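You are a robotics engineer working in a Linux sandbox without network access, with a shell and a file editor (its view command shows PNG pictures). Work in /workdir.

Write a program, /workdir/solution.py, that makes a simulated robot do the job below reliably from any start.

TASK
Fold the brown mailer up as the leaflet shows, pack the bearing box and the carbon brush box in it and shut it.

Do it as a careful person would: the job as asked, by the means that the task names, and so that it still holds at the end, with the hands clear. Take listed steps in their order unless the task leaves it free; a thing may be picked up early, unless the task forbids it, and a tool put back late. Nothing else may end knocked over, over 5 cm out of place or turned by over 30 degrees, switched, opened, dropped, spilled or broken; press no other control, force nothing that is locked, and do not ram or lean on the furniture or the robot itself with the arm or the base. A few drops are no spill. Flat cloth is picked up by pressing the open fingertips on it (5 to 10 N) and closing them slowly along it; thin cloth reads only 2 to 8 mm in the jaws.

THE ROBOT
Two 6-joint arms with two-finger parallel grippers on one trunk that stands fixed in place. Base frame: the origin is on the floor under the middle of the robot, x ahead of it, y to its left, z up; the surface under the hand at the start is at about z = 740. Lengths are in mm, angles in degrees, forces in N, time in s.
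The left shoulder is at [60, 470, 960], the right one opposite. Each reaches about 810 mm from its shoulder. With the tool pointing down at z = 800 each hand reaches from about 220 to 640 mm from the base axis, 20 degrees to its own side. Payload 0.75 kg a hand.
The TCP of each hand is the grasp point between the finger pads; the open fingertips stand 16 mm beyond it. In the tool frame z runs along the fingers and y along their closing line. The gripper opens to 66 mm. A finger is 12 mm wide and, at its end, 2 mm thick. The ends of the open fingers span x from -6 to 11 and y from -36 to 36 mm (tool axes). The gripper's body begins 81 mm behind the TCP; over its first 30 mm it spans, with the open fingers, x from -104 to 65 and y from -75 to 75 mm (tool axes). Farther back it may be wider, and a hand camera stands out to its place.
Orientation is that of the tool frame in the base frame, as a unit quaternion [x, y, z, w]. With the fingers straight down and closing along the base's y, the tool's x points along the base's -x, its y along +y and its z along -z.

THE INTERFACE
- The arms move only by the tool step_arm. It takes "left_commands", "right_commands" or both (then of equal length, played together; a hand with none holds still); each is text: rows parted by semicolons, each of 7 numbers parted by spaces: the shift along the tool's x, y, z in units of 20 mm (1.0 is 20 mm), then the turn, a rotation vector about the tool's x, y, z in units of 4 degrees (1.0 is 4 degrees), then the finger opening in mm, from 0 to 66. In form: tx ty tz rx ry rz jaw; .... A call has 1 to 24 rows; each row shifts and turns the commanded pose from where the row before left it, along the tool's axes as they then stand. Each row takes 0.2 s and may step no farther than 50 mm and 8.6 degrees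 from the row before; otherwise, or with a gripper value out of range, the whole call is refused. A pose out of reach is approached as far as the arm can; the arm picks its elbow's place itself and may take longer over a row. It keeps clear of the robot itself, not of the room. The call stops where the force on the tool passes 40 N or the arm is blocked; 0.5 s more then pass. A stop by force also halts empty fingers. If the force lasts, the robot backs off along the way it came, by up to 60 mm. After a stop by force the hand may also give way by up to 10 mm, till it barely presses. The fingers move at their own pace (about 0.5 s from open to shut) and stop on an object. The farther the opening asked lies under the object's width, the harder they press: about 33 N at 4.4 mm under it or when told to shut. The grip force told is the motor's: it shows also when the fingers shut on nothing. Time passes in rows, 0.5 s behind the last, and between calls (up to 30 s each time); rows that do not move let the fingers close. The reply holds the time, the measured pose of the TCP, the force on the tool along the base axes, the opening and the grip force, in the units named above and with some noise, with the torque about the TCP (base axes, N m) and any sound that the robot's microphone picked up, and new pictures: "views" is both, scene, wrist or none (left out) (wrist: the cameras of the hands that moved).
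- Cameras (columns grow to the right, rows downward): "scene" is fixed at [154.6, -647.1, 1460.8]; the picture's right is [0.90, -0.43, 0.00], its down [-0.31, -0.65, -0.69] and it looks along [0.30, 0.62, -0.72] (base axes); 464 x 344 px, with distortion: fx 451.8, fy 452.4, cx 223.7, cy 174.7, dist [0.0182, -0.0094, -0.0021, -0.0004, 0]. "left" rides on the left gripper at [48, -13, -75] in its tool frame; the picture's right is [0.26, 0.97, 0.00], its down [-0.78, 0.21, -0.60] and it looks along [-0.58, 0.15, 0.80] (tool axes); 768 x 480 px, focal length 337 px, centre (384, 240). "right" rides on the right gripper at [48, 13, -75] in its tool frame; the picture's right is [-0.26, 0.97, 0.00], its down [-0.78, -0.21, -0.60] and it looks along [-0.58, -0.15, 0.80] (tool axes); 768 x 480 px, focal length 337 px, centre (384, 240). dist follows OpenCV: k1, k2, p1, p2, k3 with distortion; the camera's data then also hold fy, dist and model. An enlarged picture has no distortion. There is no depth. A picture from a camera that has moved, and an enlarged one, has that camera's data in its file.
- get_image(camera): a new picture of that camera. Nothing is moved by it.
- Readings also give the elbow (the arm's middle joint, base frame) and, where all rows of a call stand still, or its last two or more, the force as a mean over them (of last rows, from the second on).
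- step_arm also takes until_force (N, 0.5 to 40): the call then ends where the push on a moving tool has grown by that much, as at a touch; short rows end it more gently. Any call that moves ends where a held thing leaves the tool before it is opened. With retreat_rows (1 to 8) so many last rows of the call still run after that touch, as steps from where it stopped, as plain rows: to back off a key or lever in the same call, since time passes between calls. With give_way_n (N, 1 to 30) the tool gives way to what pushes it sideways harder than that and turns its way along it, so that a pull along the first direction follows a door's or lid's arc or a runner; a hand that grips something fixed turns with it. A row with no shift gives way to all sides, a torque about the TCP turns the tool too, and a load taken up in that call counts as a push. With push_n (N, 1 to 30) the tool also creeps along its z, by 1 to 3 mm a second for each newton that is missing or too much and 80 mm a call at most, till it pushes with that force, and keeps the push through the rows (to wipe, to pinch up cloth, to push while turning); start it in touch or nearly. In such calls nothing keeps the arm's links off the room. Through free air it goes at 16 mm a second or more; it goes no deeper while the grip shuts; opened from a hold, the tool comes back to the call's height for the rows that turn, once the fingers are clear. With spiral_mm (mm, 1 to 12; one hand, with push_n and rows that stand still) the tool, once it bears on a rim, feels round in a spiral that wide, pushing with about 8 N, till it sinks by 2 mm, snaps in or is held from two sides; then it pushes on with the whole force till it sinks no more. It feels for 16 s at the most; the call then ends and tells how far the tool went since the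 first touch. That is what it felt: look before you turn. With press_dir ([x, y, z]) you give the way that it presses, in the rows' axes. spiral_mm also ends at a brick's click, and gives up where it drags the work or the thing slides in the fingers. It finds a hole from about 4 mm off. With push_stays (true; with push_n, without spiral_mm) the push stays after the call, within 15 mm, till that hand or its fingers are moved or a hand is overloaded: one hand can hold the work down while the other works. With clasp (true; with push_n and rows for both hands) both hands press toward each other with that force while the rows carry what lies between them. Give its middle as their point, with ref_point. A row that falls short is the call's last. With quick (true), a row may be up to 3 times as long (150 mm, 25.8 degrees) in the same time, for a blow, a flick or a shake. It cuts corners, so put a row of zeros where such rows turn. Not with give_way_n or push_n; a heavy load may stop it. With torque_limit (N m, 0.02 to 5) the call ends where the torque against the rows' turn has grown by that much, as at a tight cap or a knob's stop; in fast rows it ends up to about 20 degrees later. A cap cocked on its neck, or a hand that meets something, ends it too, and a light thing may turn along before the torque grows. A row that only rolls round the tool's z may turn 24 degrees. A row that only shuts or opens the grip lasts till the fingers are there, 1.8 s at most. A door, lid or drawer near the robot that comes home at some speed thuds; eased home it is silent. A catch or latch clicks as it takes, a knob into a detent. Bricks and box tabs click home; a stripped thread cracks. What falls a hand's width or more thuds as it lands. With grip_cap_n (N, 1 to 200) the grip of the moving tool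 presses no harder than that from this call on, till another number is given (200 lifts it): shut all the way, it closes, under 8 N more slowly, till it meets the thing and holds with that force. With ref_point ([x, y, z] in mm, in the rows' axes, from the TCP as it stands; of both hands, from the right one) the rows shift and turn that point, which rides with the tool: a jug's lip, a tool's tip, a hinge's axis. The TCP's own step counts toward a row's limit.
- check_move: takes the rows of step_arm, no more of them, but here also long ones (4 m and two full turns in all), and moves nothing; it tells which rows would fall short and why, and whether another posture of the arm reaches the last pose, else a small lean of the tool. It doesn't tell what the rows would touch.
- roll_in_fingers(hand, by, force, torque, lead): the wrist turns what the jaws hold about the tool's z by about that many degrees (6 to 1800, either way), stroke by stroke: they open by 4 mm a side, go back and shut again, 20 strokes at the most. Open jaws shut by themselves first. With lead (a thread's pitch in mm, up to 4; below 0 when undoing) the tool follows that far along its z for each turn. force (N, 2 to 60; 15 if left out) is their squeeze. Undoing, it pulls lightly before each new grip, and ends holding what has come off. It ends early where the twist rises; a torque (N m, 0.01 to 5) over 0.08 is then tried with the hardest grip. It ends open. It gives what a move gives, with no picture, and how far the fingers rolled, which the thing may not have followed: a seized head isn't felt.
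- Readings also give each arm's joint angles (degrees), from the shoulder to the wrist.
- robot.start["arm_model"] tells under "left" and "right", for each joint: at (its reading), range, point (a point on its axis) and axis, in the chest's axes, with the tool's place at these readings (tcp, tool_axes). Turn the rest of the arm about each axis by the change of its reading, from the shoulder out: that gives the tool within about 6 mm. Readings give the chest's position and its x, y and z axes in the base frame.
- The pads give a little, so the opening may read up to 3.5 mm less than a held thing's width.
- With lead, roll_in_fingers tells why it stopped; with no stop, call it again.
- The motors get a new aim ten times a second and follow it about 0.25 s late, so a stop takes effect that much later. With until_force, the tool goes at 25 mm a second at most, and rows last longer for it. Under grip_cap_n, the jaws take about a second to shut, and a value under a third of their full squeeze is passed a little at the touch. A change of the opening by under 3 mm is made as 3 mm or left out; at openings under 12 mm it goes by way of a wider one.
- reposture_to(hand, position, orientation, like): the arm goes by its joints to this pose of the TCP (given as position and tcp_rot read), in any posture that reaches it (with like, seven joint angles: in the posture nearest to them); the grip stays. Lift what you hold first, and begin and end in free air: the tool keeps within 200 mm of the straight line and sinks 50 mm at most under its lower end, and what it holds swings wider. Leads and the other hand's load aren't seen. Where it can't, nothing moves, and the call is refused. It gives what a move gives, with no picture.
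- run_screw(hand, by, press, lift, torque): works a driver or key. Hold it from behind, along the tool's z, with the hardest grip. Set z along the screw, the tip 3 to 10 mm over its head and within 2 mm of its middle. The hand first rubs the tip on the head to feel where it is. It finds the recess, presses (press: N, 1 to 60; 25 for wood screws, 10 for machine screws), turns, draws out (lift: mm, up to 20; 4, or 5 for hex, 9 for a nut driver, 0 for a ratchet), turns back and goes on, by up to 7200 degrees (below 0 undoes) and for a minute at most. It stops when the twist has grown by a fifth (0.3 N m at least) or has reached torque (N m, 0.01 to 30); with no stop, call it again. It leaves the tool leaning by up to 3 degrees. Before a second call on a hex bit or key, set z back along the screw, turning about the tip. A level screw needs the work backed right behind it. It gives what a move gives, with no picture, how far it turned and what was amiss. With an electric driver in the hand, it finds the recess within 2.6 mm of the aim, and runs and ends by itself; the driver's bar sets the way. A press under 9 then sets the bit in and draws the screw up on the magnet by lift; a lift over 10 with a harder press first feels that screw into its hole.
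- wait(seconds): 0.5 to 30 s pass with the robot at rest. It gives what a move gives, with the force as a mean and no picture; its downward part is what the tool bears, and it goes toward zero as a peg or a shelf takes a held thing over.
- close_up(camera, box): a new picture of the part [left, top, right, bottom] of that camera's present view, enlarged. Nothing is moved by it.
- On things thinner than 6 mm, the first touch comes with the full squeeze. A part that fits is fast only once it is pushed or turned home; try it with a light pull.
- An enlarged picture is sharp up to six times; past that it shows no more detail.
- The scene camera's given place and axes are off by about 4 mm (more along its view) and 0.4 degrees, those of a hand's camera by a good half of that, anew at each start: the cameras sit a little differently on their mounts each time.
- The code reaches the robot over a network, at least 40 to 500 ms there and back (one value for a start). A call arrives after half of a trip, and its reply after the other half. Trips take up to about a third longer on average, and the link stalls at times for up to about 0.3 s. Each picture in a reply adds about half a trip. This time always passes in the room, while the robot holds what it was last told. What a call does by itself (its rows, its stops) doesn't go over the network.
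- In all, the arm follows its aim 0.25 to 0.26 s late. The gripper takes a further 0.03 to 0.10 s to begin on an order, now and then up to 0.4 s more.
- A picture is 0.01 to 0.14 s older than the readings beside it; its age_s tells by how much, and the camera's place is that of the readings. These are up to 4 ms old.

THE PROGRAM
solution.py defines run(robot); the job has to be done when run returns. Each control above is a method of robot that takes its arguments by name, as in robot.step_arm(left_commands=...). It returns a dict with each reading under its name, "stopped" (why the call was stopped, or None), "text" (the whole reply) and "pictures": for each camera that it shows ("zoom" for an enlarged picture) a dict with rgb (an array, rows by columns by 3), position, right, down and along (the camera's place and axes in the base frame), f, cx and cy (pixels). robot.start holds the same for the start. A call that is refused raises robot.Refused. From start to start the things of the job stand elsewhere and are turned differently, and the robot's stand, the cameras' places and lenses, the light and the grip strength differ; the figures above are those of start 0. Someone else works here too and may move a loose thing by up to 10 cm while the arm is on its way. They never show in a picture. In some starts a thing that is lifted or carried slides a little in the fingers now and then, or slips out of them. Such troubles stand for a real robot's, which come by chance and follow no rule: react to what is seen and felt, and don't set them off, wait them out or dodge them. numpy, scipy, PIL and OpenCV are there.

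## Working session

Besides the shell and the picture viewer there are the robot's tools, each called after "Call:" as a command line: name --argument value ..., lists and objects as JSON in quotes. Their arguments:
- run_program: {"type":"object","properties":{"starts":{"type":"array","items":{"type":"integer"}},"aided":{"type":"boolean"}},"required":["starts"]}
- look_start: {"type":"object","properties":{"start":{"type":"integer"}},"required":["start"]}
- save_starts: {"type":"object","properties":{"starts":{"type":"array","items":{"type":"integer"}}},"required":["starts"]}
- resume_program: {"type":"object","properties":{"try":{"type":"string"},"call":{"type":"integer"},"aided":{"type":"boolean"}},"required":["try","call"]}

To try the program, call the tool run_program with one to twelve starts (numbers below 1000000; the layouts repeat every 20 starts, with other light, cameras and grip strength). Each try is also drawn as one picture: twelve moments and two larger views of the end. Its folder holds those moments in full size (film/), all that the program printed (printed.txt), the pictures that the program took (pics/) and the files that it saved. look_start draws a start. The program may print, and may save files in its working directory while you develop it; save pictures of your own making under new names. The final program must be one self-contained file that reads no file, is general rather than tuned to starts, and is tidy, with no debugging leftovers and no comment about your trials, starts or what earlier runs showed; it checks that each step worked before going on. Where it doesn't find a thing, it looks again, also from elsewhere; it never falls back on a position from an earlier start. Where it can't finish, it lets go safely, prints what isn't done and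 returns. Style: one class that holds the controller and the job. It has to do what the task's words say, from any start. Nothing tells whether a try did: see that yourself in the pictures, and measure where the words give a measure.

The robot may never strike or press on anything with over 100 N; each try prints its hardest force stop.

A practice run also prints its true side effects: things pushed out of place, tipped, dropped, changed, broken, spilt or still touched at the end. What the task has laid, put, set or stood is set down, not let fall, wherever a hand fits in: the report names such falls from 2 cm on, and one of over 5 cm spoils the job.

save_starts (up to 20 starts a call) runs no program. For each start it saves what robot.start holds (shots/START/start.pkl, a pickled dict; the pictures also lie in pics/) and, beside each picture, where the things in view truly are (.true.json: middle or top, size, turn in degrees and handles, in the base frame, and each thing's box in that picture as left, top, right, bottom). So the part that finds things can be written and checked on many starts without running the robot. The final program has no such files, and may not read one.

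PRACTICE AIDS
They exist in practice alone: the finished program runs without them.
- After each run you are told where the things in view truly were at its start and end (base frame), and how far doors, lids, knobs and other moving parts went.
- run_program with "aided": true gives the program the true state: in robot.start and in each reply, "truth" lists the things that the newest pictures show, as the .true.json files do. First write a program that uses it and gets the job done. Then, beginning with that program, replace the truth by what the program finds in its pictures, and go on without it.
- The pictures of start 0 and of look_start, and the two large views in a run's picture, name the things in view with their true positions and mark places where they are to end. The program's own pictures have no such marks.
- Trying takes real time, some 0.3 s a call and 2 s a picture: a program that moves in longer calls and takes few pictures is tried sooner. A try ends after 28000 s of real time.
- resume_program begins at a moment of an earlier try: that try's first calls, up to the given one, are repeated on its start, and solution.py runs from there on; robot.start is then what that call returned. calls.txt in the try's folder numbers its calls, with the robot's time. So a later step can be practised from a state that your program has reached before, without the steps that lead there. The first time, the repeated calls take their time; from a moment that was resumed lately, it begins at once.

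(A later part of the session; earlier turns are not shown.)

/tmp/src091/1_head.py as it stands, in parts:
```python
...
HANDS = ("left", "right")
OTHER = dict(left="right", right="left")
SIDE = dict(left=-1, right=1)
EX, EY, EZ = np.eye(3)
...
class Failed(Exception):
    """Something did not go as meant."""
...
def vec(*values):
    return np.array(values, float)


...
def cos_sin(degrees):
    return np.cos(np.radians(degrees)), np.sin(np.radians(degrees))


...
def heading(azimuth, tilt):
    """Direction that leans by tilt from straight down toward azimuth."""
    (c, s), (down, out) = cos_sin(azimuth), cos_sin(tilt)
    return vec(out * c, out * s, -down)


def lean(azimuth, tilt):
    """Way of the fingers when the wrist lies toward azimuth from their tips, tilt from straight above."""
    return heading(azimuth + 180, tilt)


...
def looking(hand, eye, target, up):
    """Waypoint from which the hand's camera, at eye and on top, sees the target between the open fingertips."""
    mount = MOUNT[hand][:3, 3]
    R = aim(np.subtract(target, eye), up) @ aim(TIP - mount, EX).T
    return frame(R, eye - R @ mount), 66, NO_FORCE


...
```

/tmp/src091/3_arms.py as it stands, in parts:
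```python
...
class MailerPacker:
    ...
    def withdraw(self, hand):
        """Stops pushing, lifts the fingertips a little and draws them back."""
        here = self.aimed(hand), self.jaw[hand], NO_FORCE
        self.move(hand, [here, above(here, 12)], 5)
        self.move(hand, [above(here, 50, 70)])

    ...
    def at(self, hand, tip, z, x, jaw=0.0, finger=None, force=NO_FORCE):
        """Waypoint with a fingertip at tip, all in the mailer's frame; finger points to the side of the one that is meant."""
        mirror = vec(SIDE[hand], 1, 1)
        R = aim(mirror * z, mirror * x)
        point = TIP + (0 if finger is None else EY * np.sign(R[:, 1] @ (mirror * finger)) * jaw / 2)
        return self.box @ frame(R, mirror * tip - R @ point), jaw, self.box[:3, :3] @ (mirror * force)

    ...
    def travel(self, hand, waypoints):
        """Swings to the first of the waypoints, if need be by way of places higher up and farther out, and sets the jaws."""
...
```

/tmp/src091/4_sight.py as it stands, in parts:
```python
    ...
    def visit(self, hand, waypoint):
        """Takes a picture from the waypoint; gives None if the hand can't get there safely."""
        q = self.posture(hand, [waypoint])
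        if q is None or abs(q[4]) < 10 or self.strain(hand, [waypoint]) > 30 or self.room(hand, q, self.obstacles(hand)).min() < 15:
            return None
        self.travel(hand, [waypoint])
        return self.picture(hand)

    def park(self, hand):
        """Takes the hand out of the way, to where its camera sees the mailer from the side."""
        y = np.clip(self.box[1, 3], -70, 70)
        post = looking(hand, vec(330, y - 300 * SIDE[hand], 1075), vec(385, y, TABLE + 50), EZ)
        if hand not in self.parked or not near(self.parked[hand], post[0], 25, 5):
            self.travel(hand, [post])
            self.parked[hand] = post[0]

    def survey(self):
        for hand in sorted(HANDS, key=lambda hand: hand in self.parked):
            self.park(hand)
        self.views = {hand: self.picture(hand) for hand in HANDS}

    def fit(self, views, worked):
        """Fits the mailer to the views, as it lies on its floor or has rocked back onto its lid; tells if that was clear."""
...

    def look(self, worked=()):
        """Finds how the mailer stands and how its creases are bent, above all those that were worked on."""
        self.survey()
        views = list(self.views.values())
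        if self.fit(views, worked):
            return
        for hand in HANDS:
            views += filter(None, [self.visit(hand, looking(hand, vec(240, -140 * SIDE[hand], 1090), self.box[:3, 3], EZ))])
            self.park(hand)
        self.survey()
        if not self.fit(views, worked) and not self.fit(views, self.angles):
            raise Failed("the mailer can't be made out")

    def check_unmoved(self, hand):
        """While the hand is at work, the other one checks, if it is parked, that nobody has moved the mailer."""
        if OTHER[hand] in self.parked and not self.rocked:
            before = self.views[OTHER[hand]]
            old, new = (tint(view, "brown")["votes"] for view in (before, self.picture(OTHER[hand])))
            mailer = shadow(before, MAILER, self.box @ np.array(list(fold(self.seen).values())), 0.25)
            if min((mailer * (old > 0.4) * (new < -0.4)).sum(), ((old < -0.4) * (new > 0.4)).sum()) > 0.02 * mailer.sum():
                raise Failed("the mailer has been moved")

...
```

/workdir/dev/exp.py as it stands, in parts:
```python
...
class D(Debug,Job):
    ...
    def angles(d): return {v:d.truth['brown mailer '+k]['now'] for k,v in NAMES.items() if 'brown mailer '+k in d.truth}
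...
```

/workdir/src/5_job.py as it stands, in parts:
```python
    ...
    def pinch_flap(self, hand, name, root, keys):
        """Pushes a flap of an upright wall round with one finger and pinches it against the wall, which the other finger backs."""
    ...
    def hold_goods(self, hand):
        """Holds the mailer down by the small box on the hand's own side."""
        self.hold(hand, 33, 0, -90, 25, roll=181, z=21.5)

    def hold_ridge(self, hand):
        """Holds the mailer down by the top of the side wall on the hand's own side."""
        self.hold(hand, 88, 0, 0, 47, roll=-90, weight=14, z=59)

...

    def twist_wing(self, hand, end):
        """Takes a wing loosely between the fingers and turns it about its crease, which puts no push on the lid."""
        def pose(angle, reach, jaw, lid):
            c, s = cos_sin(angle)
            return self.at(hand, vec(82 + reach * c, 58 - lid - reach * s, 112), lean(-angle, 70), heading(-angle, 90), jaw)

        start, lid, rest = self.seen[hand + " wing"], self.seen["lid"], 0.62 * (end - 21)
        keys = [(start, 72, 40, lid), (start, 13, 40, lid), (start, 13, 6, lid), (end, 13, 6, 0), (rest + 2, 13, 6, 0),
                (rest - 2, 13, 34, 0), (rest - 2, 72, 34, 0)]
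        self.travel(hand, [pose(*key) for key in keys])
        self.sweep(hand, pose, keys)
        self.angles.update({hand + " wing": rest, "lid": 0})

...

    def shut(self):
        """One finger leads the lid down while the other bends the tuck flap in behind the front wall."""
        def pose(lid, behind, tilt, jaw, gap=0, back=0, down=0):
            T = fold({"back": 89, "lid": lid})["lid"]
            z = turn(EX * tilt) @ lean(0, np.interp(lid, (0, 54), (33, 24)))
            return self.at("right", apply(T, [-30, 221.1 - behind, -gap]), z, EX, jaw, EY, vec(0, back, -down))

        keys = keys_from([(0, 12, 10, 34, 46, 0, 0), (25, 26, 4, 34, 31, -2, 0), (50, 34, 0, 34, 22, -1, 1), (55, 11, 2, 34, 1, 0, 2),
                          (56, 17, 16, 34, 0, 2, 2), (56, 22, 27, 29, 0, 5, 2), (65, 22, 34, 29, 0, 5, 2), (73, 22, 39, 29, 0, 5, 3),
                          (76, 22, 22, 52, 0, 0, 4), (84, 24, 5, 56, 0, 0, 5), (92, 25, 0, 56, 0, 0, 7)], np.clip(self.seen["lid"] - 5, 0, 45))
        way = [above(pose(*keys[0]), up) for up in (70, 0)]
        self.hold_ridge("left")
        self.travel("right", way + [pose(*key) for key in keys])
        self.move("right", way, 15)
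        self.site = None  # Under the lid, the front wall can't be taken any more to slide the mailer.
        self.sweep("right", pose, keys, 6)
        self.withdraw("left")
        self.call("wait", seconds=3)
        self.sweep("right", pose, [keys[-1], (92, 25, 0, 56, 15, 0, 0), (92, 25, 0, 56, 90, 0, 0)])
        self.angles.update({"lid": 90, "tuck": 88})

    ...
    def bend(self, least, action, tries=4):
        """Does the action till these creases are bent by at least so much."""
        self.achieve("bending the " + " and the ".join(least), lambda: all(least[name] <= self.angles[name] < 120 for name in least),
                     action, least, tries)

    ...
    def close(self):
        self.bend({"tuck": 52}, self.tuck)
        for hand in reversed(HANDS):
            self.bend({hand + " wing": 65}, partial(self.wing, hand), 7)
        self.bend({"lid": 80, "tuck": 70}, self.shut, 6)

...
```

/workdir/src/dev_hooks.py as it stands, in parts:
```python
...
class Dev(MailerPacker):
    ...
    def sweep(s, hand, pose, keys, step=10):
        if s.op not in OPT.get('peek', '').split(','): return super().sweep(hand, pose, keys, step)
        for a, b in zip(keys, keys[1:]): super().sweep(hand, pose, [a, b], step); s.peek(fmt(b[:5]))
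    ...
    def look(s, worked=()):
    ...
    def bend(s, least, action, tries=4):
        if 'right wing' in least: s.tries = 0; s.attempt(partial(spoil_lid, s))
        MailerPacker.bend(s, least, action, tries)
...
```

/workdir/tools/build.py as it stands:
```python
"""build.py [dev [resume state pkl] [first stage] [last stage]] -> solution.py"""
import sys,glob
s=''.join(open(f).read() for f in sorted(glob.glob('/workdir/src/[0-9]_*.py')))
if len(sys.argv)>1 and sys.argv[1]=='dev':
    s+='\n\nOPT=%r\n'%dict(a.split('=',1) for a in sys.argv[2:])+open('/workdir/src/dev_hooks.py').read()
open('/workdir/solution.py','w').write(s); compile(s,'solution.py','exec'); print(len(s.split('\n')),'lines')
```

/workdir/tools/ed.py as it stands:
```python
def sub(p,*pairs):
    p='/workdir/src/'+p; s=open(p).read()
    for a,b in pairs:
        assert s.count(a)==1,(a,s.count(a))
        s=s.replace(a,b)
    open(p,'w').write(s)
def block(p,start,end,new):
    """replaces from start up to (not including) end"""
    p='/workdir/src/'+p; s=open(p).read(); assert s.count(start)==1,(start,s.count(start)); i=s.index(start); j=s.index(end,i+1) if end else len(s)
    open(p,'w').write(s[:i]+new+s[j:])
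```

View /workdir/view/m.png

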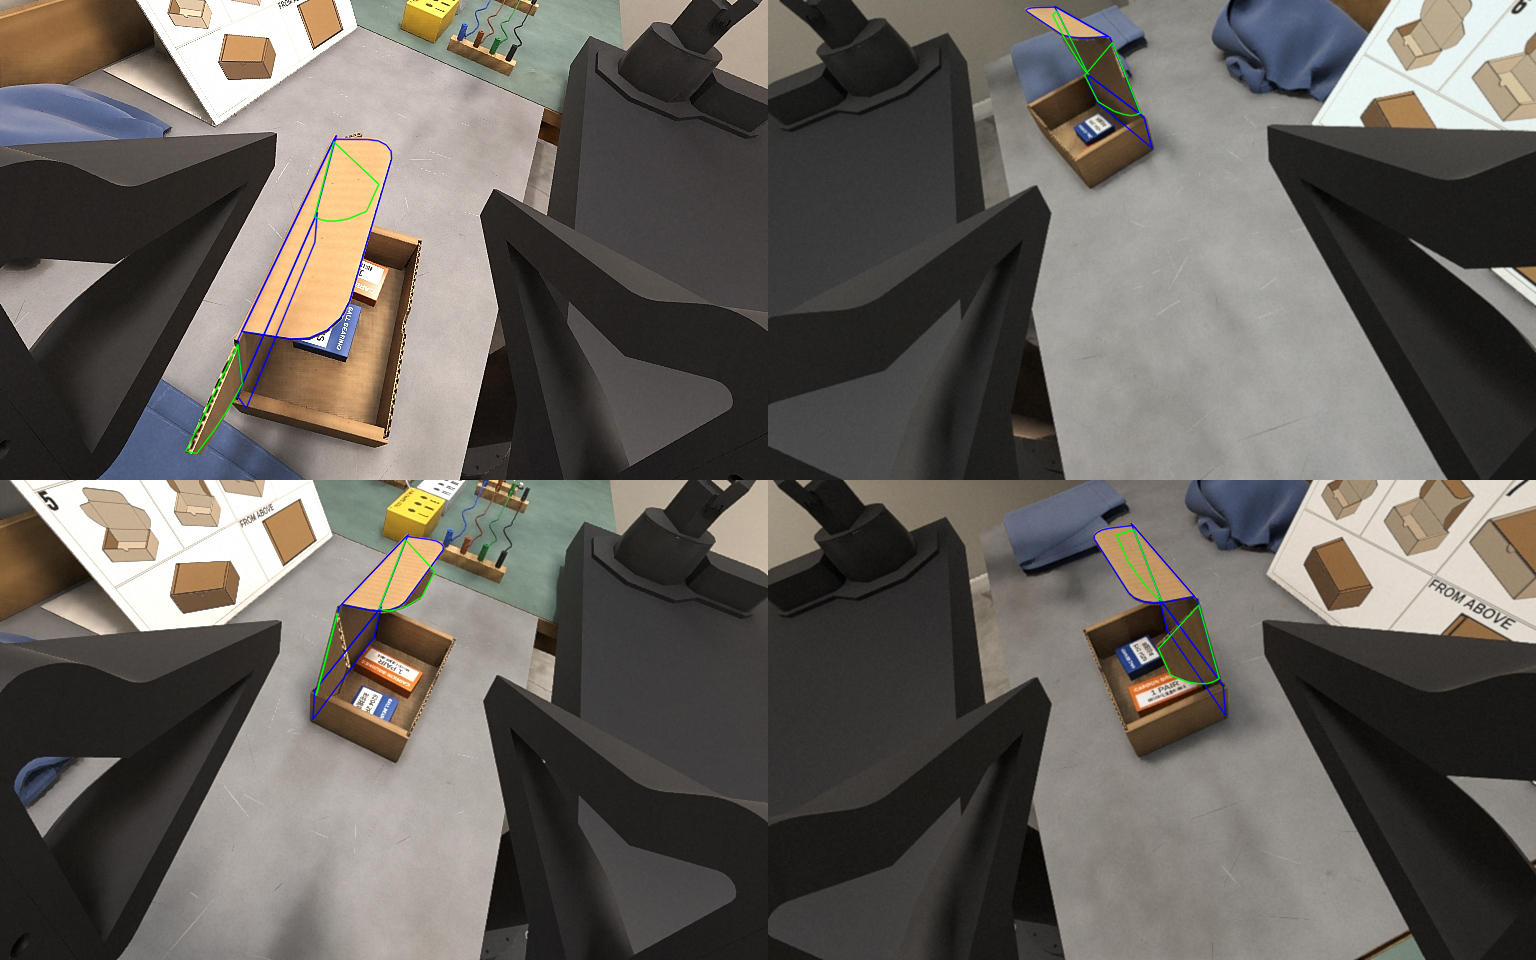

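```bash
cd /workdir; cat > /tmp/e1.py <<'EOF'
exec(open('/workdir/tools/ed.py').read())
block('src/5_job.py','    def twist_wing(self, hand, end):','    def shut(self):','''    def twist_wing(self, hand):
        """Takes a wing loosely between the fingers and turns it about its crease, which puts no push on the lid."""
        def pose(angle, reach, jaw, lid):
            c, s = cos_sin(angle)
            return self.at(hand, vec(82 + reach * c, 58 - lid - reach * s, 112), lean(-angle, 70), heading(-angle, 90), jaw)

        start, lid = min(self.seen[hand + " wing"], 30), self.seen["lid"]
        keys = [(start, 72, 40, lid), (start, 13, 40, lid), (start, 13, 6, lid), (96 + 3 * self.tries, 13, 6, 0), (48, 13, 6, 0),
                (44, 13, 34, 0), (44, 72, 34, 0)]
        self.hold_ridge(OTHER[hand])
        self.travel(hand, [pose(*key) for key in keys])
        self.sweep(hand, pose, keys)
        self.withdraw(OTHER[hand])
        self.angles.update({hand + " wing": 40, "lid": 0})

    def pinch_wing(self, hand):
        self.hold_goods(OTHER[hand])
        self.pinch_flap(hand, "wing", (82, 56.5), [(-25, 36, 101, 0, 70, 4), (30, 36, 100, 0, 70, 4), (90, 35, 102, 0, 70, 8),
                                                   (105, 33, 105, 0, 70, 8), (120, 31, 106, 0, 70, 3), (150, 30, 106, 0, 70, -2)])
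        self.withdraw(OTHER[hand])
        self.angles["lid"] = 0

''')
sub('src/5_job.py',('''            self.bend({hand + " wing": 65}, partial(self.wing, hand), 7)
''','''            self.bend({hand + " wing": 28}, partial(self.twist_wing, hand))
            self.bend({hand + " wing": 65}, partial(self.pinch_wing, hand), 6)
'''))
block('src/4_sight.py','    def look(self, worked=()):','    def check_unmoved','''    def look(self, worked=()):
        """Finds how the mailer stands and how its creases are bent, above all those that were worked on.

        If the views from the sides aren't clear, and for the wings, which they don't show, it looks from the front too."""
        self.survey()
        if not any("wing" in name for name in worked) and self.fit(self.views.values(), worked):
            return
        views = []
        for hand in HANDS:
            views += filter(None, [self.visit(hand, looking(hand, vec(240, -140 * SIDE[hand], 1090), self.box[:3, 3] + 50 * EZ, EZ))])
            self.park(hand)
        self.survey()
        views += self.views.values()
        if not self.fit(views, worked) and not self.fit(views, self.angles):
            raise Failed("the mailer can't be made out")

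''')
sub('src/dev_hooks.py',("if 'right wing' in least:","if least.get('right wing') == 28:"))
EOF
cat tools/ed.py; python3 /tmp/e1.py; grep -n "def twist_wing" -A26 src/5_job.py | head -40; cat tools/dry2.py | head -40
```

```text
def sub(p,*pairs):
    p='/workdir/src/'+p; s=open(p).read()
    for a,b in pairs:
        assert s.count(a)==1,(a,s.count(a))
        s=s.replace(a,b)
    open(p,'w').write(s)
def block(p,start,end,new):
    """replaces from start up to (not including) end"""
    p='/workdir/src/'+p; s=open(p).read(); assert s.count(start)==1,(start,s.count(start)); i=s.index(start); j=s.index(end,i+1) if end else len(s)
    open(p,'w').write(s[:i]+new+s[j:])
303:    def twist_wing(self, hand, end):
304-        """Takes a wing loosely between the fingers and turns it about its crease, which puts no push on the lid."""
305-        def pose(angle, reach, jaw, lid):
306-            c, s = cos_sin(angle)
307-            return self.at(hand, vec(82 + reach * c, 58 - lid - reach * s, 112), lean(-angle, 70), heading(-angle, 90), jaw)
308-
309-        start, lid, rest = self.seen[hand + " wing"], self.seen["lid"], 0.62 * (end - 21)
310-        keys = [(start, 72, 40, lid), (start, 13, 40, lid), (start, 13, 6, lid), (end, 13, 6, 0), (rest + 2, 13, 6, 0),
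311-                (rest - 2, 13, 34, 0), (rest - 2, 72, 34, 0)]
312-        self.travel(hand, [pose(*key) for key in keys])
313-        self.sweep(hand, pose, keys)
314-        self.angles.update({hand + " wing": rest, "lid": 0})
315-
316-    def wing(self, hand):
317-        """Starts the crease of a wing and pinches it round; if the lid has yielded to that, first twists the wing farther."""
318-        if self.tries % 2:
319-            self.hold_ridge(OTHER[hand])
320-            self.twist_wing(hand, 96)
321-        else:
322-            self.hold_goods(OTHER[hand])
323-            if abs(self.seen[hand + " wing"]) < 15:
324-                self.twist_wing(hand, 53)
325-            self.pinch_flap(hand, "wing", (82, 56.5), [(min(self.seen[hand + " wing"], 0) - 25, 36, 101, 0, 70, 4), (30, 36, 100, 0, 70, 4),
326-                                                       (90, 35, 102, 0, 70, 8), (105, 33, 105, 0, 70, 8), (120, 31, 106, 0, 70, 3),
327-                                                       (150, 30, 106, 0, 70, -2)])
328-        self.withdraw(OTHER[hand])
329-
"""dry2.py layouts... : runs src with a fake robot that does as told and renders plain pictures"""
import sys,glob,pickle,time,json,os
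sys.path[:0]=['/workdir/tools']
exec(''.join(open(f).read() for f in sorted(glob.glob('/workdir/src/[0-9]_*.py'))))
from scipy.spatial import cKDTree
np.set_printoptions(suppress=True,precision=1,linewidth=200)
def truth(s):
    T={}
    for f in glob.glob(f'/workdir/shots/{s}/pics/*.true.json'):
        j=json.load(open(f))
        for t in (j if isinstance(j,list) else j.get('things',j)): T[t['name']]=t
    return T
DENSE=np.array([(x,y,z) for b in BLOCKS[1:] for x in np.linspace(*b[:2],6) for y in np.linspace(*b[2:4],7) for z in np.linspace(*b[4:],5)]+[(5,0,16),(5,0,0)])
class Fake:
    class Refused(Exception): pass
    def __init__(s,n):
        s.start=pickle.load(open(f'/workdir/shots/{n}/start.pkl','rb')); T=truth(n); t=T['brown mailer']; s.rng=np.random.default_rng(n)
        s.box=on_bench(*t['centre'][:2],t['yaw']); s.angles={}; s.t=0; s.calls=0; s.pics=0
        s.goods={k:on_bench(*T[k]['centre'][:2],T[k]['yaw']+90) for k in GOODS}
        s.err={h:ARM_SPREAD*s.rng.normal(size=20)*.7 for h in HANDS}; s.held=None; s.shorts=[340,430,240,240,440,330,285,365,440,330,240,380,440,285,245,335,350,440,450,340][n]
    def reply(s):
        c=s.c; r=dict(stopped=None,text=''); s.calls+=1
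        for h in HANDS:
            T=c.chain(h,c.goal[h])[0]; j=c.jaw[h]
            w=j+7.5 if j>20 and j<66 else j
            if j==25: w=34
            if j==0 and s.held: w=GOODS[s.held][0]['size'][0]
            r.update({h+'_position':T[:3,3],h+'_tcp_rot':to_quaternion(T[:3,:3]),h+'_joint angles':np.insert(c.goal[h],2,0),h+'_force':-c.force[h],h+'_grip_width':w,h+'_finger_force':8})
        return r
    def step_arm(s,**a):
        for h in HANDS:
            if h+'_commands' in a:
                R=np.array([r.split() for r in a[h+'_commands'].split(';')],float); assert len(R)<=24 and np.linalg.norm(R[:,:3],axis=1).max()<2.5 and np.linalg.norm(R[:,3:6],axis=1).max()<2.15 and 0<=R[:,6].min() and R[:,6].max()<=66,R
        s.t+=.2*len(R)+.8; return s.reply()
    def reposture_to(s,**a): json.dumps(a); s.t+=3.5; return s.reply()
    def wait(s,seconds): s.t+=seconds+.3; return s.reply()
    def get_image(s,camera):
        s.pics+=1; s.t+=.4; c=s.c; v=dict(f=337,cx=384,cy=240,eye=c.eye(camera,c.goal[camera],s.err[camera]),rgb=np.full((480,768,3),140,np.float32))
        def put(shape,F,col):
            m=cv2.resize(shadow(v,shape,F,2).astype(np.float32),(768,480),interpolation=cv2.INTER_AREA)[...,None]; v['rgb']=v['rgb']*(1-m)+m*np.float32(col)Traceback (most recent call last):
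  File "/tmp/e1.py", line 2, in <module>
    block('src/5_job.py','    def twist_wing(self, hand, end):','    def shut(self):','''    def twist_wing(self, hand):
    ~~~~~^^^^^^^^^^^^^^^^^^^^^^^^^^^^^^^^^^^^^^^^^^^^^^^^^^^^^^^^^^^^^^^^^^^^^^^^^^^^^^^^^^^^^^^^^^^^^^^^^^^^^^^^^^^^^^^
            """Takes a wing loosely between the fingers and turns it about its crease, which puts no push on the lid."""
            ^^^^^^^^^^^^^^^^^^^^^^^^^^^^^^^^^^^^^^^^^^^^^^^^^^^^^^^^^^^^^^^^^^^^^^^^^^^^^^^^^^^^^^^^^^^^^^^^^^^^^^^^^^^^
    ...<19 lines>...
    
    
    ''')
    ^^^^
  File "<string>", line 9, in block
FileNotFoundError: [Errno 2] No such file or directory: '/workdir/src/src/5_job.py'
```

```bash
cd /workdir; cat src/3_arms.py
```

```text
# -------------------------------------------------------------------- the robot

class MailerPacker:
    """The controller of both arms and the job.

    A waypoint is a frame of the tool in the base frame, the opening that the jaws are told, and a force to push with.
    """

    def __init__(self, robot):
        self.robot, self.reply, self.model = robot, dict(robot.start), {}
        chest = vec(0, 0, round(robot.start["chest position"][2]))
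        for hand in HANDS:
            arm = robot.start["arm_model"][hand]
            self.model[hand] = dict(zero=np.array(arm["at"])[JOINTS], range=np.array(arm["range"])[JOINTS],
                                    points=np.array(arm["point"])[JOINTS] + chest, axes=[unit(arm["axis"][j]) for j in JOINTS],
                                    tool=frame(square(np.array(arm["tool_axes"]).T), arm["tcp"] + chest))
        self.errors = {hand: np.zeros(len(ARM_SPREAD)) for hand in HANDS}
        self.bias = {hand: np.zeros(6) for hand in HANDS}
        self.way = {hand: np.zeros(6) for hand in HANDS}
        self.jaw = {hand: 66.0 for hand in HANDS}
        self.command, self.goal, self.sprung, self.force = {}, {}, {}, {}
        self.halt()
        self.box, self.site, self.sites, self.lead, self.bench = on_bench(370, 0, -90), None, {}, None, []
        self.angles = dict.fromkeys(MAILER["panels"], 0.0)
        self.seen, self.rocked = dict(self.angles), False
        self.grey, self.views, self.parked, self.goods = {}, {}, {}, {}
        self.calibrated, self.cleared, self.pressed, self.clicks, self.tries = False, set(), set(), 0, 0

    # ---------------------------------------------------------------- the arms' model

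    def chain(self, hand, q, errors=None):
        """The tool's frame, the joints' axes and points on them: as the motors reckon, or with the arm's errors."""
        model, T, axes, points = self.model[hand], np.eye(4), np.zeros((6, 3)), np.zeros((6, 3))
        if errors is not None:
            q, middle = q + errors[:6], frame(p=(350, 0, 800))
            T = middle @ nudge(errors[6:12]) @ inverse(middle)
        for j, (axis, point) in enumerate(zip(model["axes"], model["points"])):
            if errors is not None and j in (2, 4):
                T = T @ frame(p=unit(point - model["points"][j // 2]) * errors[17 + j // 2])
            axes[j], points[j] = T[:3, :3] @ axis, apply(T, point)
            T = T @ about(axis, point, q[j] - model["zero"][j])
        return T @ model["tool"], axes, points

    def solve(self, hand, T, q, margin=6):
        """Joint readings near q that truly bring the tool to T and keep that margin from their stops, or None."""
        low, high = self.model[hand]["range"].T
        for _ in range(40):
            now, axes, points = self.chain(hand, q, self.errors[hand])
            miss = np.r_[T[:3, 3] - now[:3, 3], 3 * turn_of(T[:3, :3] @ now[:3, :3].T)]
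            if np.abs(miss).max() < 0.02:
                return q if np.all((q > low + margin) & (q < high - margin)) else None
            J = np.c_[np.radians(np.cross(axes, now[:3, 3] - points)), 3 * axes].T
            step = np.linalg.solve(J.T @ J + 1e-3 * np.eye(6), J.T @ miss)
            q = q + step * min(1, 15 / np.abs(step).max())
        return None

    def joints(self, hand):
        """The joint readings, sharpened by the finer reading of the tool's place."""
        q = np.array(self.reply[hand + "_joint angles"])[JOINTS]
        T, axes, points = self.chain(hand, q)
        J = np.radians(np.cross(axes, T[:3, 3] - points))
        return q + J @ np.linalg.solve(J.T @ J + 6 * np.eye(3), np.array(self.reply[hand + "_position"]) - T[:3, 3])

    def tool(self, hand):
        """Where the tool truly is."""
        return self.chain(hand, self.joints(hand), self.errors[hand])[0]

    def aimed(self, hand):
        """Where the tool was last meant to go."""
        return self.chain(hand, self.goal[hand], self.errors[hand])[0]

    def eye(self, hand, q, errors):
        return self.chain(hand, q, errors)[0] @ nudge(errors[12:18]) @ MOUNT[hand]

    def order(self, hand, q, force):
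        """Makes q the arm's goal; gives the command that brings it there against its weight, its friction and a push."""
        T, axes, points = self.chain(hand, q)

        def levers(at):
            return np.cross(axes, at - points) / 1000

        masses = (1.0, 1, points[1:3].mean(0)), (0.94, 2, points[2:5:2].mean(0)), (1.125, 5, apply(T, [-10, 0, -110]))
        weight = sum((np.arange(6) <= joint) * -9.81 * kg * levers(at)[:, 2] for kg, joint, at in masses)
        push = levers(apply(T, TIP)) @ force
        sprung = q + push / STIFFNESS
        self.way[hand] = np.clip(self.way[hand] + (sprung - self.sprung[hand]) / 0.06, -1, 1)
        self.goal[hand], self.sprung[hand], self.force[hand] = q, sprung, force
        friction = self.way[hand] * (FRICTION[0] + FRICTION[1] * np.abs(weight - push))
        reading = force + np.linalg.lstsq(np.c_[levers(apply(T, TIP)), axes], friction * STIFFNESS, rcond=0.01)[0][:3]
        excess = np.clip((np.linalg.norm(reading) - MOST_READING) / (np.linalg.norm(force) + 1e-9), 0, 0.5)
        return self.chain(hand, sprung + friction - excess * push / STIFFNESS - SAG[0] - SAG[1] * weight - self.bias[hand])[0]

    # ---------------------------------------------------------------- moving

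    def call(self, name, **arguments):
        reply = getattr(self.robot, name)(**arguments)
        self.reply.update(reply)
        self.clicks += str(reply.get("heard")).count("click")
        return reply

    def halt(self):
        """After a stop, both arms hold the pose that they are in."""
        for hand in HANDS:
            self.sprung[hand], self.way[hand] = self.joints(hand), np.zeros(6)
            self.command[hand] = self.order(hand, self.sprung[hand], NO_FORCE)

    def swing(self, hand, q):
        """Goes by the joints to q."""
        start, before = self.goal[hand], self.command[hand]
        T = self.command[hand] = self.order(hand, q, NO_FORCE)
        try:
            reply = self.call("reposture_to", hand=hand, position=T[:3, 3].tolist(), orientation=to_quaternion(T[:3, :3]).tolist(),
                              like=np.insert(q, 2, 0).tolist())
        except self.robot.Refused:
            self.command[hand] = before
            self.play({hand: [(row, self.jaw[hand], NO_FORCE) for row in np.linspace(start, q, int(np.abs(q - start).max() / 4) + 2)]})
            return
        if reply["stopped"]:
            self.halt()
            raise Failed(f"the {hand} arm was stopped: {reply['stopped']}")

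    def track(self, hand, waypoints, step):
        """Rows of joint readings, jaw and force along straight lines through the waypoints."""
        q, here, before, rows = self.goal[hand], self.aimed(hand), self.force[hand], []
        for T, jaw, force in waypoints:
            gap = offset_of(inverse(here) @ T)
            count = int(np.ceil(max(np.linalg.norm(gap[:3]) / step, np.linalg.norm(gap[3:]) / min(5.0, step * 0.6),
                                    np.linalg.norm(force - before) / 6, 1e-3)))
            for part in np.linspace(0, 1, count + 1)[1:]:
                after = self.solve(hand, blend(here, T, part), q, 2)
                if after is None or np.abs(after - q).max() > 60:
                    raise Failed(f"the {hand} hand can't reach {np.round(T[:3, 3])}")
                rows += [(row, jaw, before + (force - before) * part)
                         for row in np.linspace(q, after, int(np.abs(after - q).max() / 12) + 2)[1:]]
                q = after
            here, before = T, force
        return rows

    def play(self, tracks, gripping=False, patience=3, **options):
        """Runs the tracks of one hand or both; when gripping, only as long as the hold lasts. Tells if they ran to their end."""
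        texts, sources, commands = {hand: [] for hand in tracks}, [], []
        for k in range(max(map(len, tracks.values()))):
            orders = {}
            for hand, rows in tracks.items():
                q, self.jaw[hand], force = rows[min(k, len(rows) - 1)]
                orders[hand] = self.order(hand, q, force)
            gaps = np.array([offset_of(inverse(self.command[hand]) @ T) for hand, T in orders.items()])
            for left in range(int((np.linalg.norm(gaps.reshape(-1, 2, 3), axis=2) / (48, 8.2)).max()) + 1, 0, -1):
                for hand, T in orders.items():
                    after = blend(self.command[hand], T, 1 / left)
                    gap, self.command[hand] = offset_of(inverse(self.command[hand]) @ after), after
                    texts[hand].append(" ".join(f"{value:.5f}" for value in (*gap[:3] / 20, *gap[3:] / 4, self.jaw[hand])))
                sources.append(k)
                commands.append(dict(self.command))
        for k in range(0, len(sources), 24):
            reply = self.call("step_arm", **{hand + "_commands": ";".join(rows[k:k + 24]) for hand, rows in texts.items()}, **options)
            if not reply["stopped"]:
                if "out of reach" in reply["text"]:
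                    self.halt()
                    self.command = commands[:k + 24][-1]
                    raise Failed("a move was out of reach")
                continue
            holds = {hand: [(self.goal[hand], self.jaw[hand], self.force[hand])] for hand in set(HANDS) - set(tracks) if self.force[hand].any()}
            self.halt()
            if holds:
                self.play(holds)
            row, slipped = re.search(r"row (\d+)", reply["stopped"]), "left the tool" in reply["stopped"]
            if slipped and gripping:
                return False
            if not (row and patience and (slipped or any(f"({hand} hand)" in reply["stopped"] for hand in holds))):
                raise Failed(f"a move was stopped: {reply['stopped']}")
            done = sources[k + int(row[1]) - 1]
            return self.play({hand: rows[min(done, len(rows) - 1):] for hand, rows in tracks.items()}, gripping, patience - 1, **options)
        return True

    def move(self, hand, waypoints, step=25, stay=0, **options):
        """Moves a hand through the waypoints by so many mm a row, and stays at the last one for so many rows."""
        rows = self.track(hand, waypoints, step)
        return self.play({hand: rows + rows[-1:] * stay}, **options)

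    def sweep(self, hand, pose, keys, step=10):
        """Moves a hand through the waypoints that pose makes of rows of numbers, which pass evenly through the keys."""
        for a, b in zip(keys, keys[1:]):
            self.move(hand, [pose(*row) for row in np.linspace(a, b, 5)[1:]], step)

    def settle(self, hand):
        """In free air: learns the joints' bias and corrects until the fingertips are where they were meant to be."""
        goal = self.goal[hand]
        for _ in range(3):
            if np.linalg.norm(apply(self.tool(hand) - self.aimed(hand), TIP)) < 0.8:
                return
            q = self.sprung[hand] = self.joints(hand)
            self.bias[hand] = np.clip(self.bias[hand] + 0.3 * np.clip(q - goal, -0.3, 0.3), -0.25, 0.25)
            self.play({hand: [(goal, self.jaw[hand], NO_FORCE)]})

    def bear(self, hand, waypoint, weight, along=NO_FORCE, **options):
        """Goes to the waypoint bearing down with that weight, and corrects the push by what the last move felt."""
        push, felt = -self.force[hand][2], self.reply[hand + "_force"][2]
        push = np.clip(push + 0.6 * (weight - felt), weight - 7, weight + 11) if push else 0.8 * weight
        return self.move(hand, [(*waypoint[:2], along - push * EZ)], 2.5, **options)

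    def press(self, hand, waypoint, most):
        """Pushes down harder until the fingertips are as low as the waypoint."""
        T, jaw, force = waypoint
        for _ in range(5):
            high = apply(self.tool(hand) - T, TIP)[2]
            if high < 1 or force[2] <= -most:
                return
            force = vec(*force[:2], max(-most, force[2] - min(1.3 * high, 7)))
            self.move(hand, [(T, jaw, force)])

    def withdraw(self, hand):
        """Stops pushing, lifts the fingertips a little and draws them back."""
        here = self.aimed(hand), self.jaw[hand], NO_FORCE
        self.move(hand, [here, above(here, 12)], 5)
        self.move(hand, [above(here, 50, 70)])

    def grip(self, hand):
        """The width of what the jaws squeeze; 0 if they don't."""
        return self.reply[hand + "_grip_width"] if self.reply[hand + "_finger_force"] > 1.5 else 0

    # ---------------------------------------------------------------- finding ways

    def at(self, hand, tip, z, x, jaw=0.0, finger=None, force=NO_FORCE):
        """Waypoint with a fingertip at tip, all in the mailer's frame; finger points to the side of the one that is meant."""
        mirror = vec(SIDE[hand], 1, 1)
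        R = aim(mirror * z, mirror * x)
        point = TIP + (0 if finger is None else EY * np.sign(R[:, 1] @ (mirror * finger)) * jaw / 2)
        return self.box @ frame(R, mirror * tip - R @ point), jaw, self.box[:3, :3] @ (mirror * force)

    def point(self, hand, tip, azimuth, tilt, roll=0, force=NO_FORCE):
        """Waypoint with the shut fingertips at tip and the wrist toward azimuth; unrolled, the camera is underneath."""
        z = lean(azimuth, tilt)
        return self.at(hand, tip, z, turn(-z * roll) @ heading(azimuth, 90), force=force)

    def posture(self, hand, waypoints, margin=6):
        """Joint readings at the first waypoint from which the arm can pass through them all, or None."""
        T, side = waypoints[0][0], SIDE[hand]
        _, shoulder, elbow, _, wrist, _ = self.model[hand]["points"]
        upper, fore, line = np.linalg.norm(elbow - shoulder), np.linalg.norm(wrist - elbow), apply(T, WRIST) - shoulder
        length, level = min(np.linalg.norm(line), upper + fore - 1), unit(np.cross(EZ, line))
        dip = np.arccos(min(1, (length ** 2 + fore ** 2 - upper ** 2) / (2 * length * fore)))
        forearm = turn(level * np.degrees(dip)) @ unit(line)
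        hinge = unit(np.cross(forearm, T[:3, 2]))
        roll, pitch = side * angle_from(level, hinge, forearm), angle_from(forearm, T[:3, 2], hinge)
        spin = side * angle_from(hinge, T[:3, 1], T[:3, 2])
        for flip in (0, 180) if abs(roll) < 100 else (180, 0):
            q = first = self.solve(hand, T, vec(45, 30, 100, wrap(roll + flip), -pitch if flip else pitch, wrap(spin + flip)), margin)
            for waypoint in waypoints[1:]:
                q = None if q is None else self.solve(hand, waypoint[0], q, margin)
            if q is not None:
                return first
        return None

    def strain(self, hand, waypoints):
        """By how many mm the waypoints overstretch the arm or bring the gripper too near the robot's stand."""
        frames = [waypoint[0] for waypoint in waypoints]
        reach = max(np.linalg.norm((apply(T, WRIST) - self.model[hand]["points"][0])[:2]) for T in frames)
        return max(reach - 540, 16 - min((apply(T, BODY)[:, ::2] - STAND).max(1).min() for T in frames))

    def best_way(self, ways, course):
        """Of the ways (hand first) to run a course, the one that strains the arm least."""
        for margin, way in product((6, 2.5), sorted(ways, key=lambda way: self.strain(way[0], course(*way)))):
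            if self.posture(way[0], course(*way), margin) is not None:
                return way
        raise Failed("no hand can reach the work")

    def obstacles(self, hand):
        """Points on the mailer, as last seen and as it is expected, and points on the other arm."""
        T, _, joints = self.chain(OTHER[hand], self.goal[OTHER[hand]], self.errors[OTHER[hand]])
        return np.r_[apply(self.box, np.unique(np.r_[surface(self.seen), surface(self.angles)].round(), axis=0)),
                     apply(T, SHELL), np.linspace(joints[2], joints[4], 12)]

    def room(self, hand, q, points):
        """How far the arm at q keeps from what lies on the bench, and from each of the points."""
        T, _, joints = self.chain(hand, q, self.errors[hand])
        wrist, forearm, local = joints[4], joints[2] - joints[4], apply(inverse(T), points)[:, None]
        gripper = np.linalg.norm(local - np.clip(local, BLOCKS[:, ::2], BLOCKS[:, 1::2]), axis=2).min(1)
        along = np.clip((points - wrist) @ forearm / (forearm @ forearm), 0, 1)
        arm = np.linalg.norm(points - wrist - along[:, None] * forearm, axis=1) - 40
        return np.r_[apply(T, SHELL)[:, 2].min() - TABLE - 30, np.minimum(gripper, arm)]

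    def travel(self, hand, waypoints):
        """Swings to the first of the waypoints, if need be by way of places higher up and farther out, and sets the jaws."""
        start, goal, obstacles = self.goal[hand], self.posture(hand, waypoints), self.obstacles(hand)
        goal = self.posture(hand, waypoints, 2.5) if goal is None else goal
        if goal is None:
            raise Failed(f"the {hand} hand can't reach its work")
        need = np.minimum(28, np.minimum(self.room(hand, start, obstacles), self.room(hand, goal, obstacles)) - 4)

        def detours(q):
            T = self.chain(hand, q, self.errors[hand])[0]
            found = [self.solve(hand, frame(p=(x, -SIDE[hand] * y, z)) @ T, q)
                     for x, y, z in ((0, 0, 70), (-20, 100, 50), (-50, 50, 160), (-30, 210, 110))]
            return [[]] + [[q] for q in found if q is not None]

        def risk(route):
            legs = [np.linspace(a, b, int(np.abs(b - a).max() / 5) + 2) for a, b in zip([start] + route, route)]
            return sum(max(0, (need - self.room(hand, q, obstacles)).max()) ** 2 for q in np.concatenate(legs))

        least, route = risk([goal]), [goal]
        if least > 4:
            for other in sorted((a + b + [goal] for a, b in product(detours(start), detours(goal))), key=len)[1:]:
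                least, route = min((least, route), (risk(other), other), key=lambda found: found[0])
                if least <= 4:
                    break
        self.parked.pop(hand, None)
        for q in route:
            self.swing(hand, q)
        if self.jaw[hand] != waypoints[0][1]:
            self.move(hand, waypoints[:1], stay=2)
```

```bash
cd /workdir; sed -i "s#'src/#'#g" /tmp/e1.py; python3 /tmp/e1.py && python3 tools/build.py && timeout 550 python3 tools/dry2.py 17 2>&1 | tail -22
```

```text
1486 lines
 drag [] 27s {'swing': 81, 'q5': 25, 'strain': -70, 'apart': 248} [388.  30. -78.]  
 start_front ['front'] 47s {'swing': 99, 'q5': 50, 'strain': -9, 'apart': 219} [388.  30. -78.]  
 front_wall ['front'] 60s {'swing': 57, 'q5': 27, 'strain': 0, 'apart': 16} [388.  30. -78.]  
 lift_lid ['back'] 56s {'swing': 36, 'q5': 30, 'strain': -34, 'apart': 79} [388.  30. -78.]  
 back_wall ['back'] 63s {'swing': 38, 'q5': 42, 'strain': -34, 'apart': 106} [388.  30. -78.]  
 shift [] 32s {'swing': 40, 'q5': 56, 'strain': -31, 'apart': 110} [385.   0. -88.]  
 ears ['left front ear'] 81s {'swing': 22, 'q5': 29, 'strain': -13, 'apart': 35} [385.   0. -88.]  
 ears ['right front ear'] 81s {'swing': 21, 'q5': 26, 'strain': -23, 'apart': 35} [385.   0. -88.]  
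 side_wall ['left outer'] 84s {'swing': 30, 'q5': 30, 'strain': -40, 'apart': 2} [385.   0. -88.]  
 lock_side [] 20s {'swing': 34, 'q5': 60, 'strain': -50, 'apart': 239} [385.   0. -88.]  
 side_wall ['right outer'] 84s {'swing': 32, 'q5': 33, 'strain': -38, 'apart': 2} [384.   0. -88.]  
 lock_side [] 20s {'swing': 35, 'q5': 56, 'strain': -47, 'apart': 242} [384.   0. -88.]  
 <lambda> [] 36s {'swing': 37, 'q5': 41, 'strain': -14, 'apart': 180} [384.   0. -88.]   bear->[386.  27. -88.]
 <lambda> [] 36s {'swing': 49, 'q5': 50, 'strain': -20, 'apart': 189} [384.   0. -88.]   carb->[390. -34. -88.]
 tuck ['tuck'] 63s {'swing': 29, 'q5': 50, 'strain': -11, 'apart': 42} [384.   0. -88.]  
 twist_wing ['right wing'] 70s {'swing': 29, 'q5': 33, 'strain': -66, 'apart': 64} [385.  -0. -88.]  
 pinch_wing ['right wing'] 70s {'swing': 29, 'q5': 33, 'strain': -11, 'apart': 29} [385.  -0. -88.]  
 twist_wing ['left wing'] 70s {'swing': 25, 'q5': 33, 'strain': -55, 'apart': 64} [385.  -0. -88.]  
 pinch_wing ['left wing'] 77s {'swing': 29, 'q5': 33, 'strain': -13, 'apart': 29} [385.  -0. -88.]  
 shut ['lid'] 65s {'swing': 24, 'q5': 18, 'strain': 14, 'apart': 17} [384.   0. -88.]  
The mailer is folded, packed and shut.
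 sim 1484s calls 728 pics 128 cpu 19
```

```bash
cd /workdir
python3 tools/build.py dev peek=twist_wing,pinch_wing spoil=1; rm -rf /tmp/src093; cp -r src /tmp/src093
```

```text
1605 lines
```

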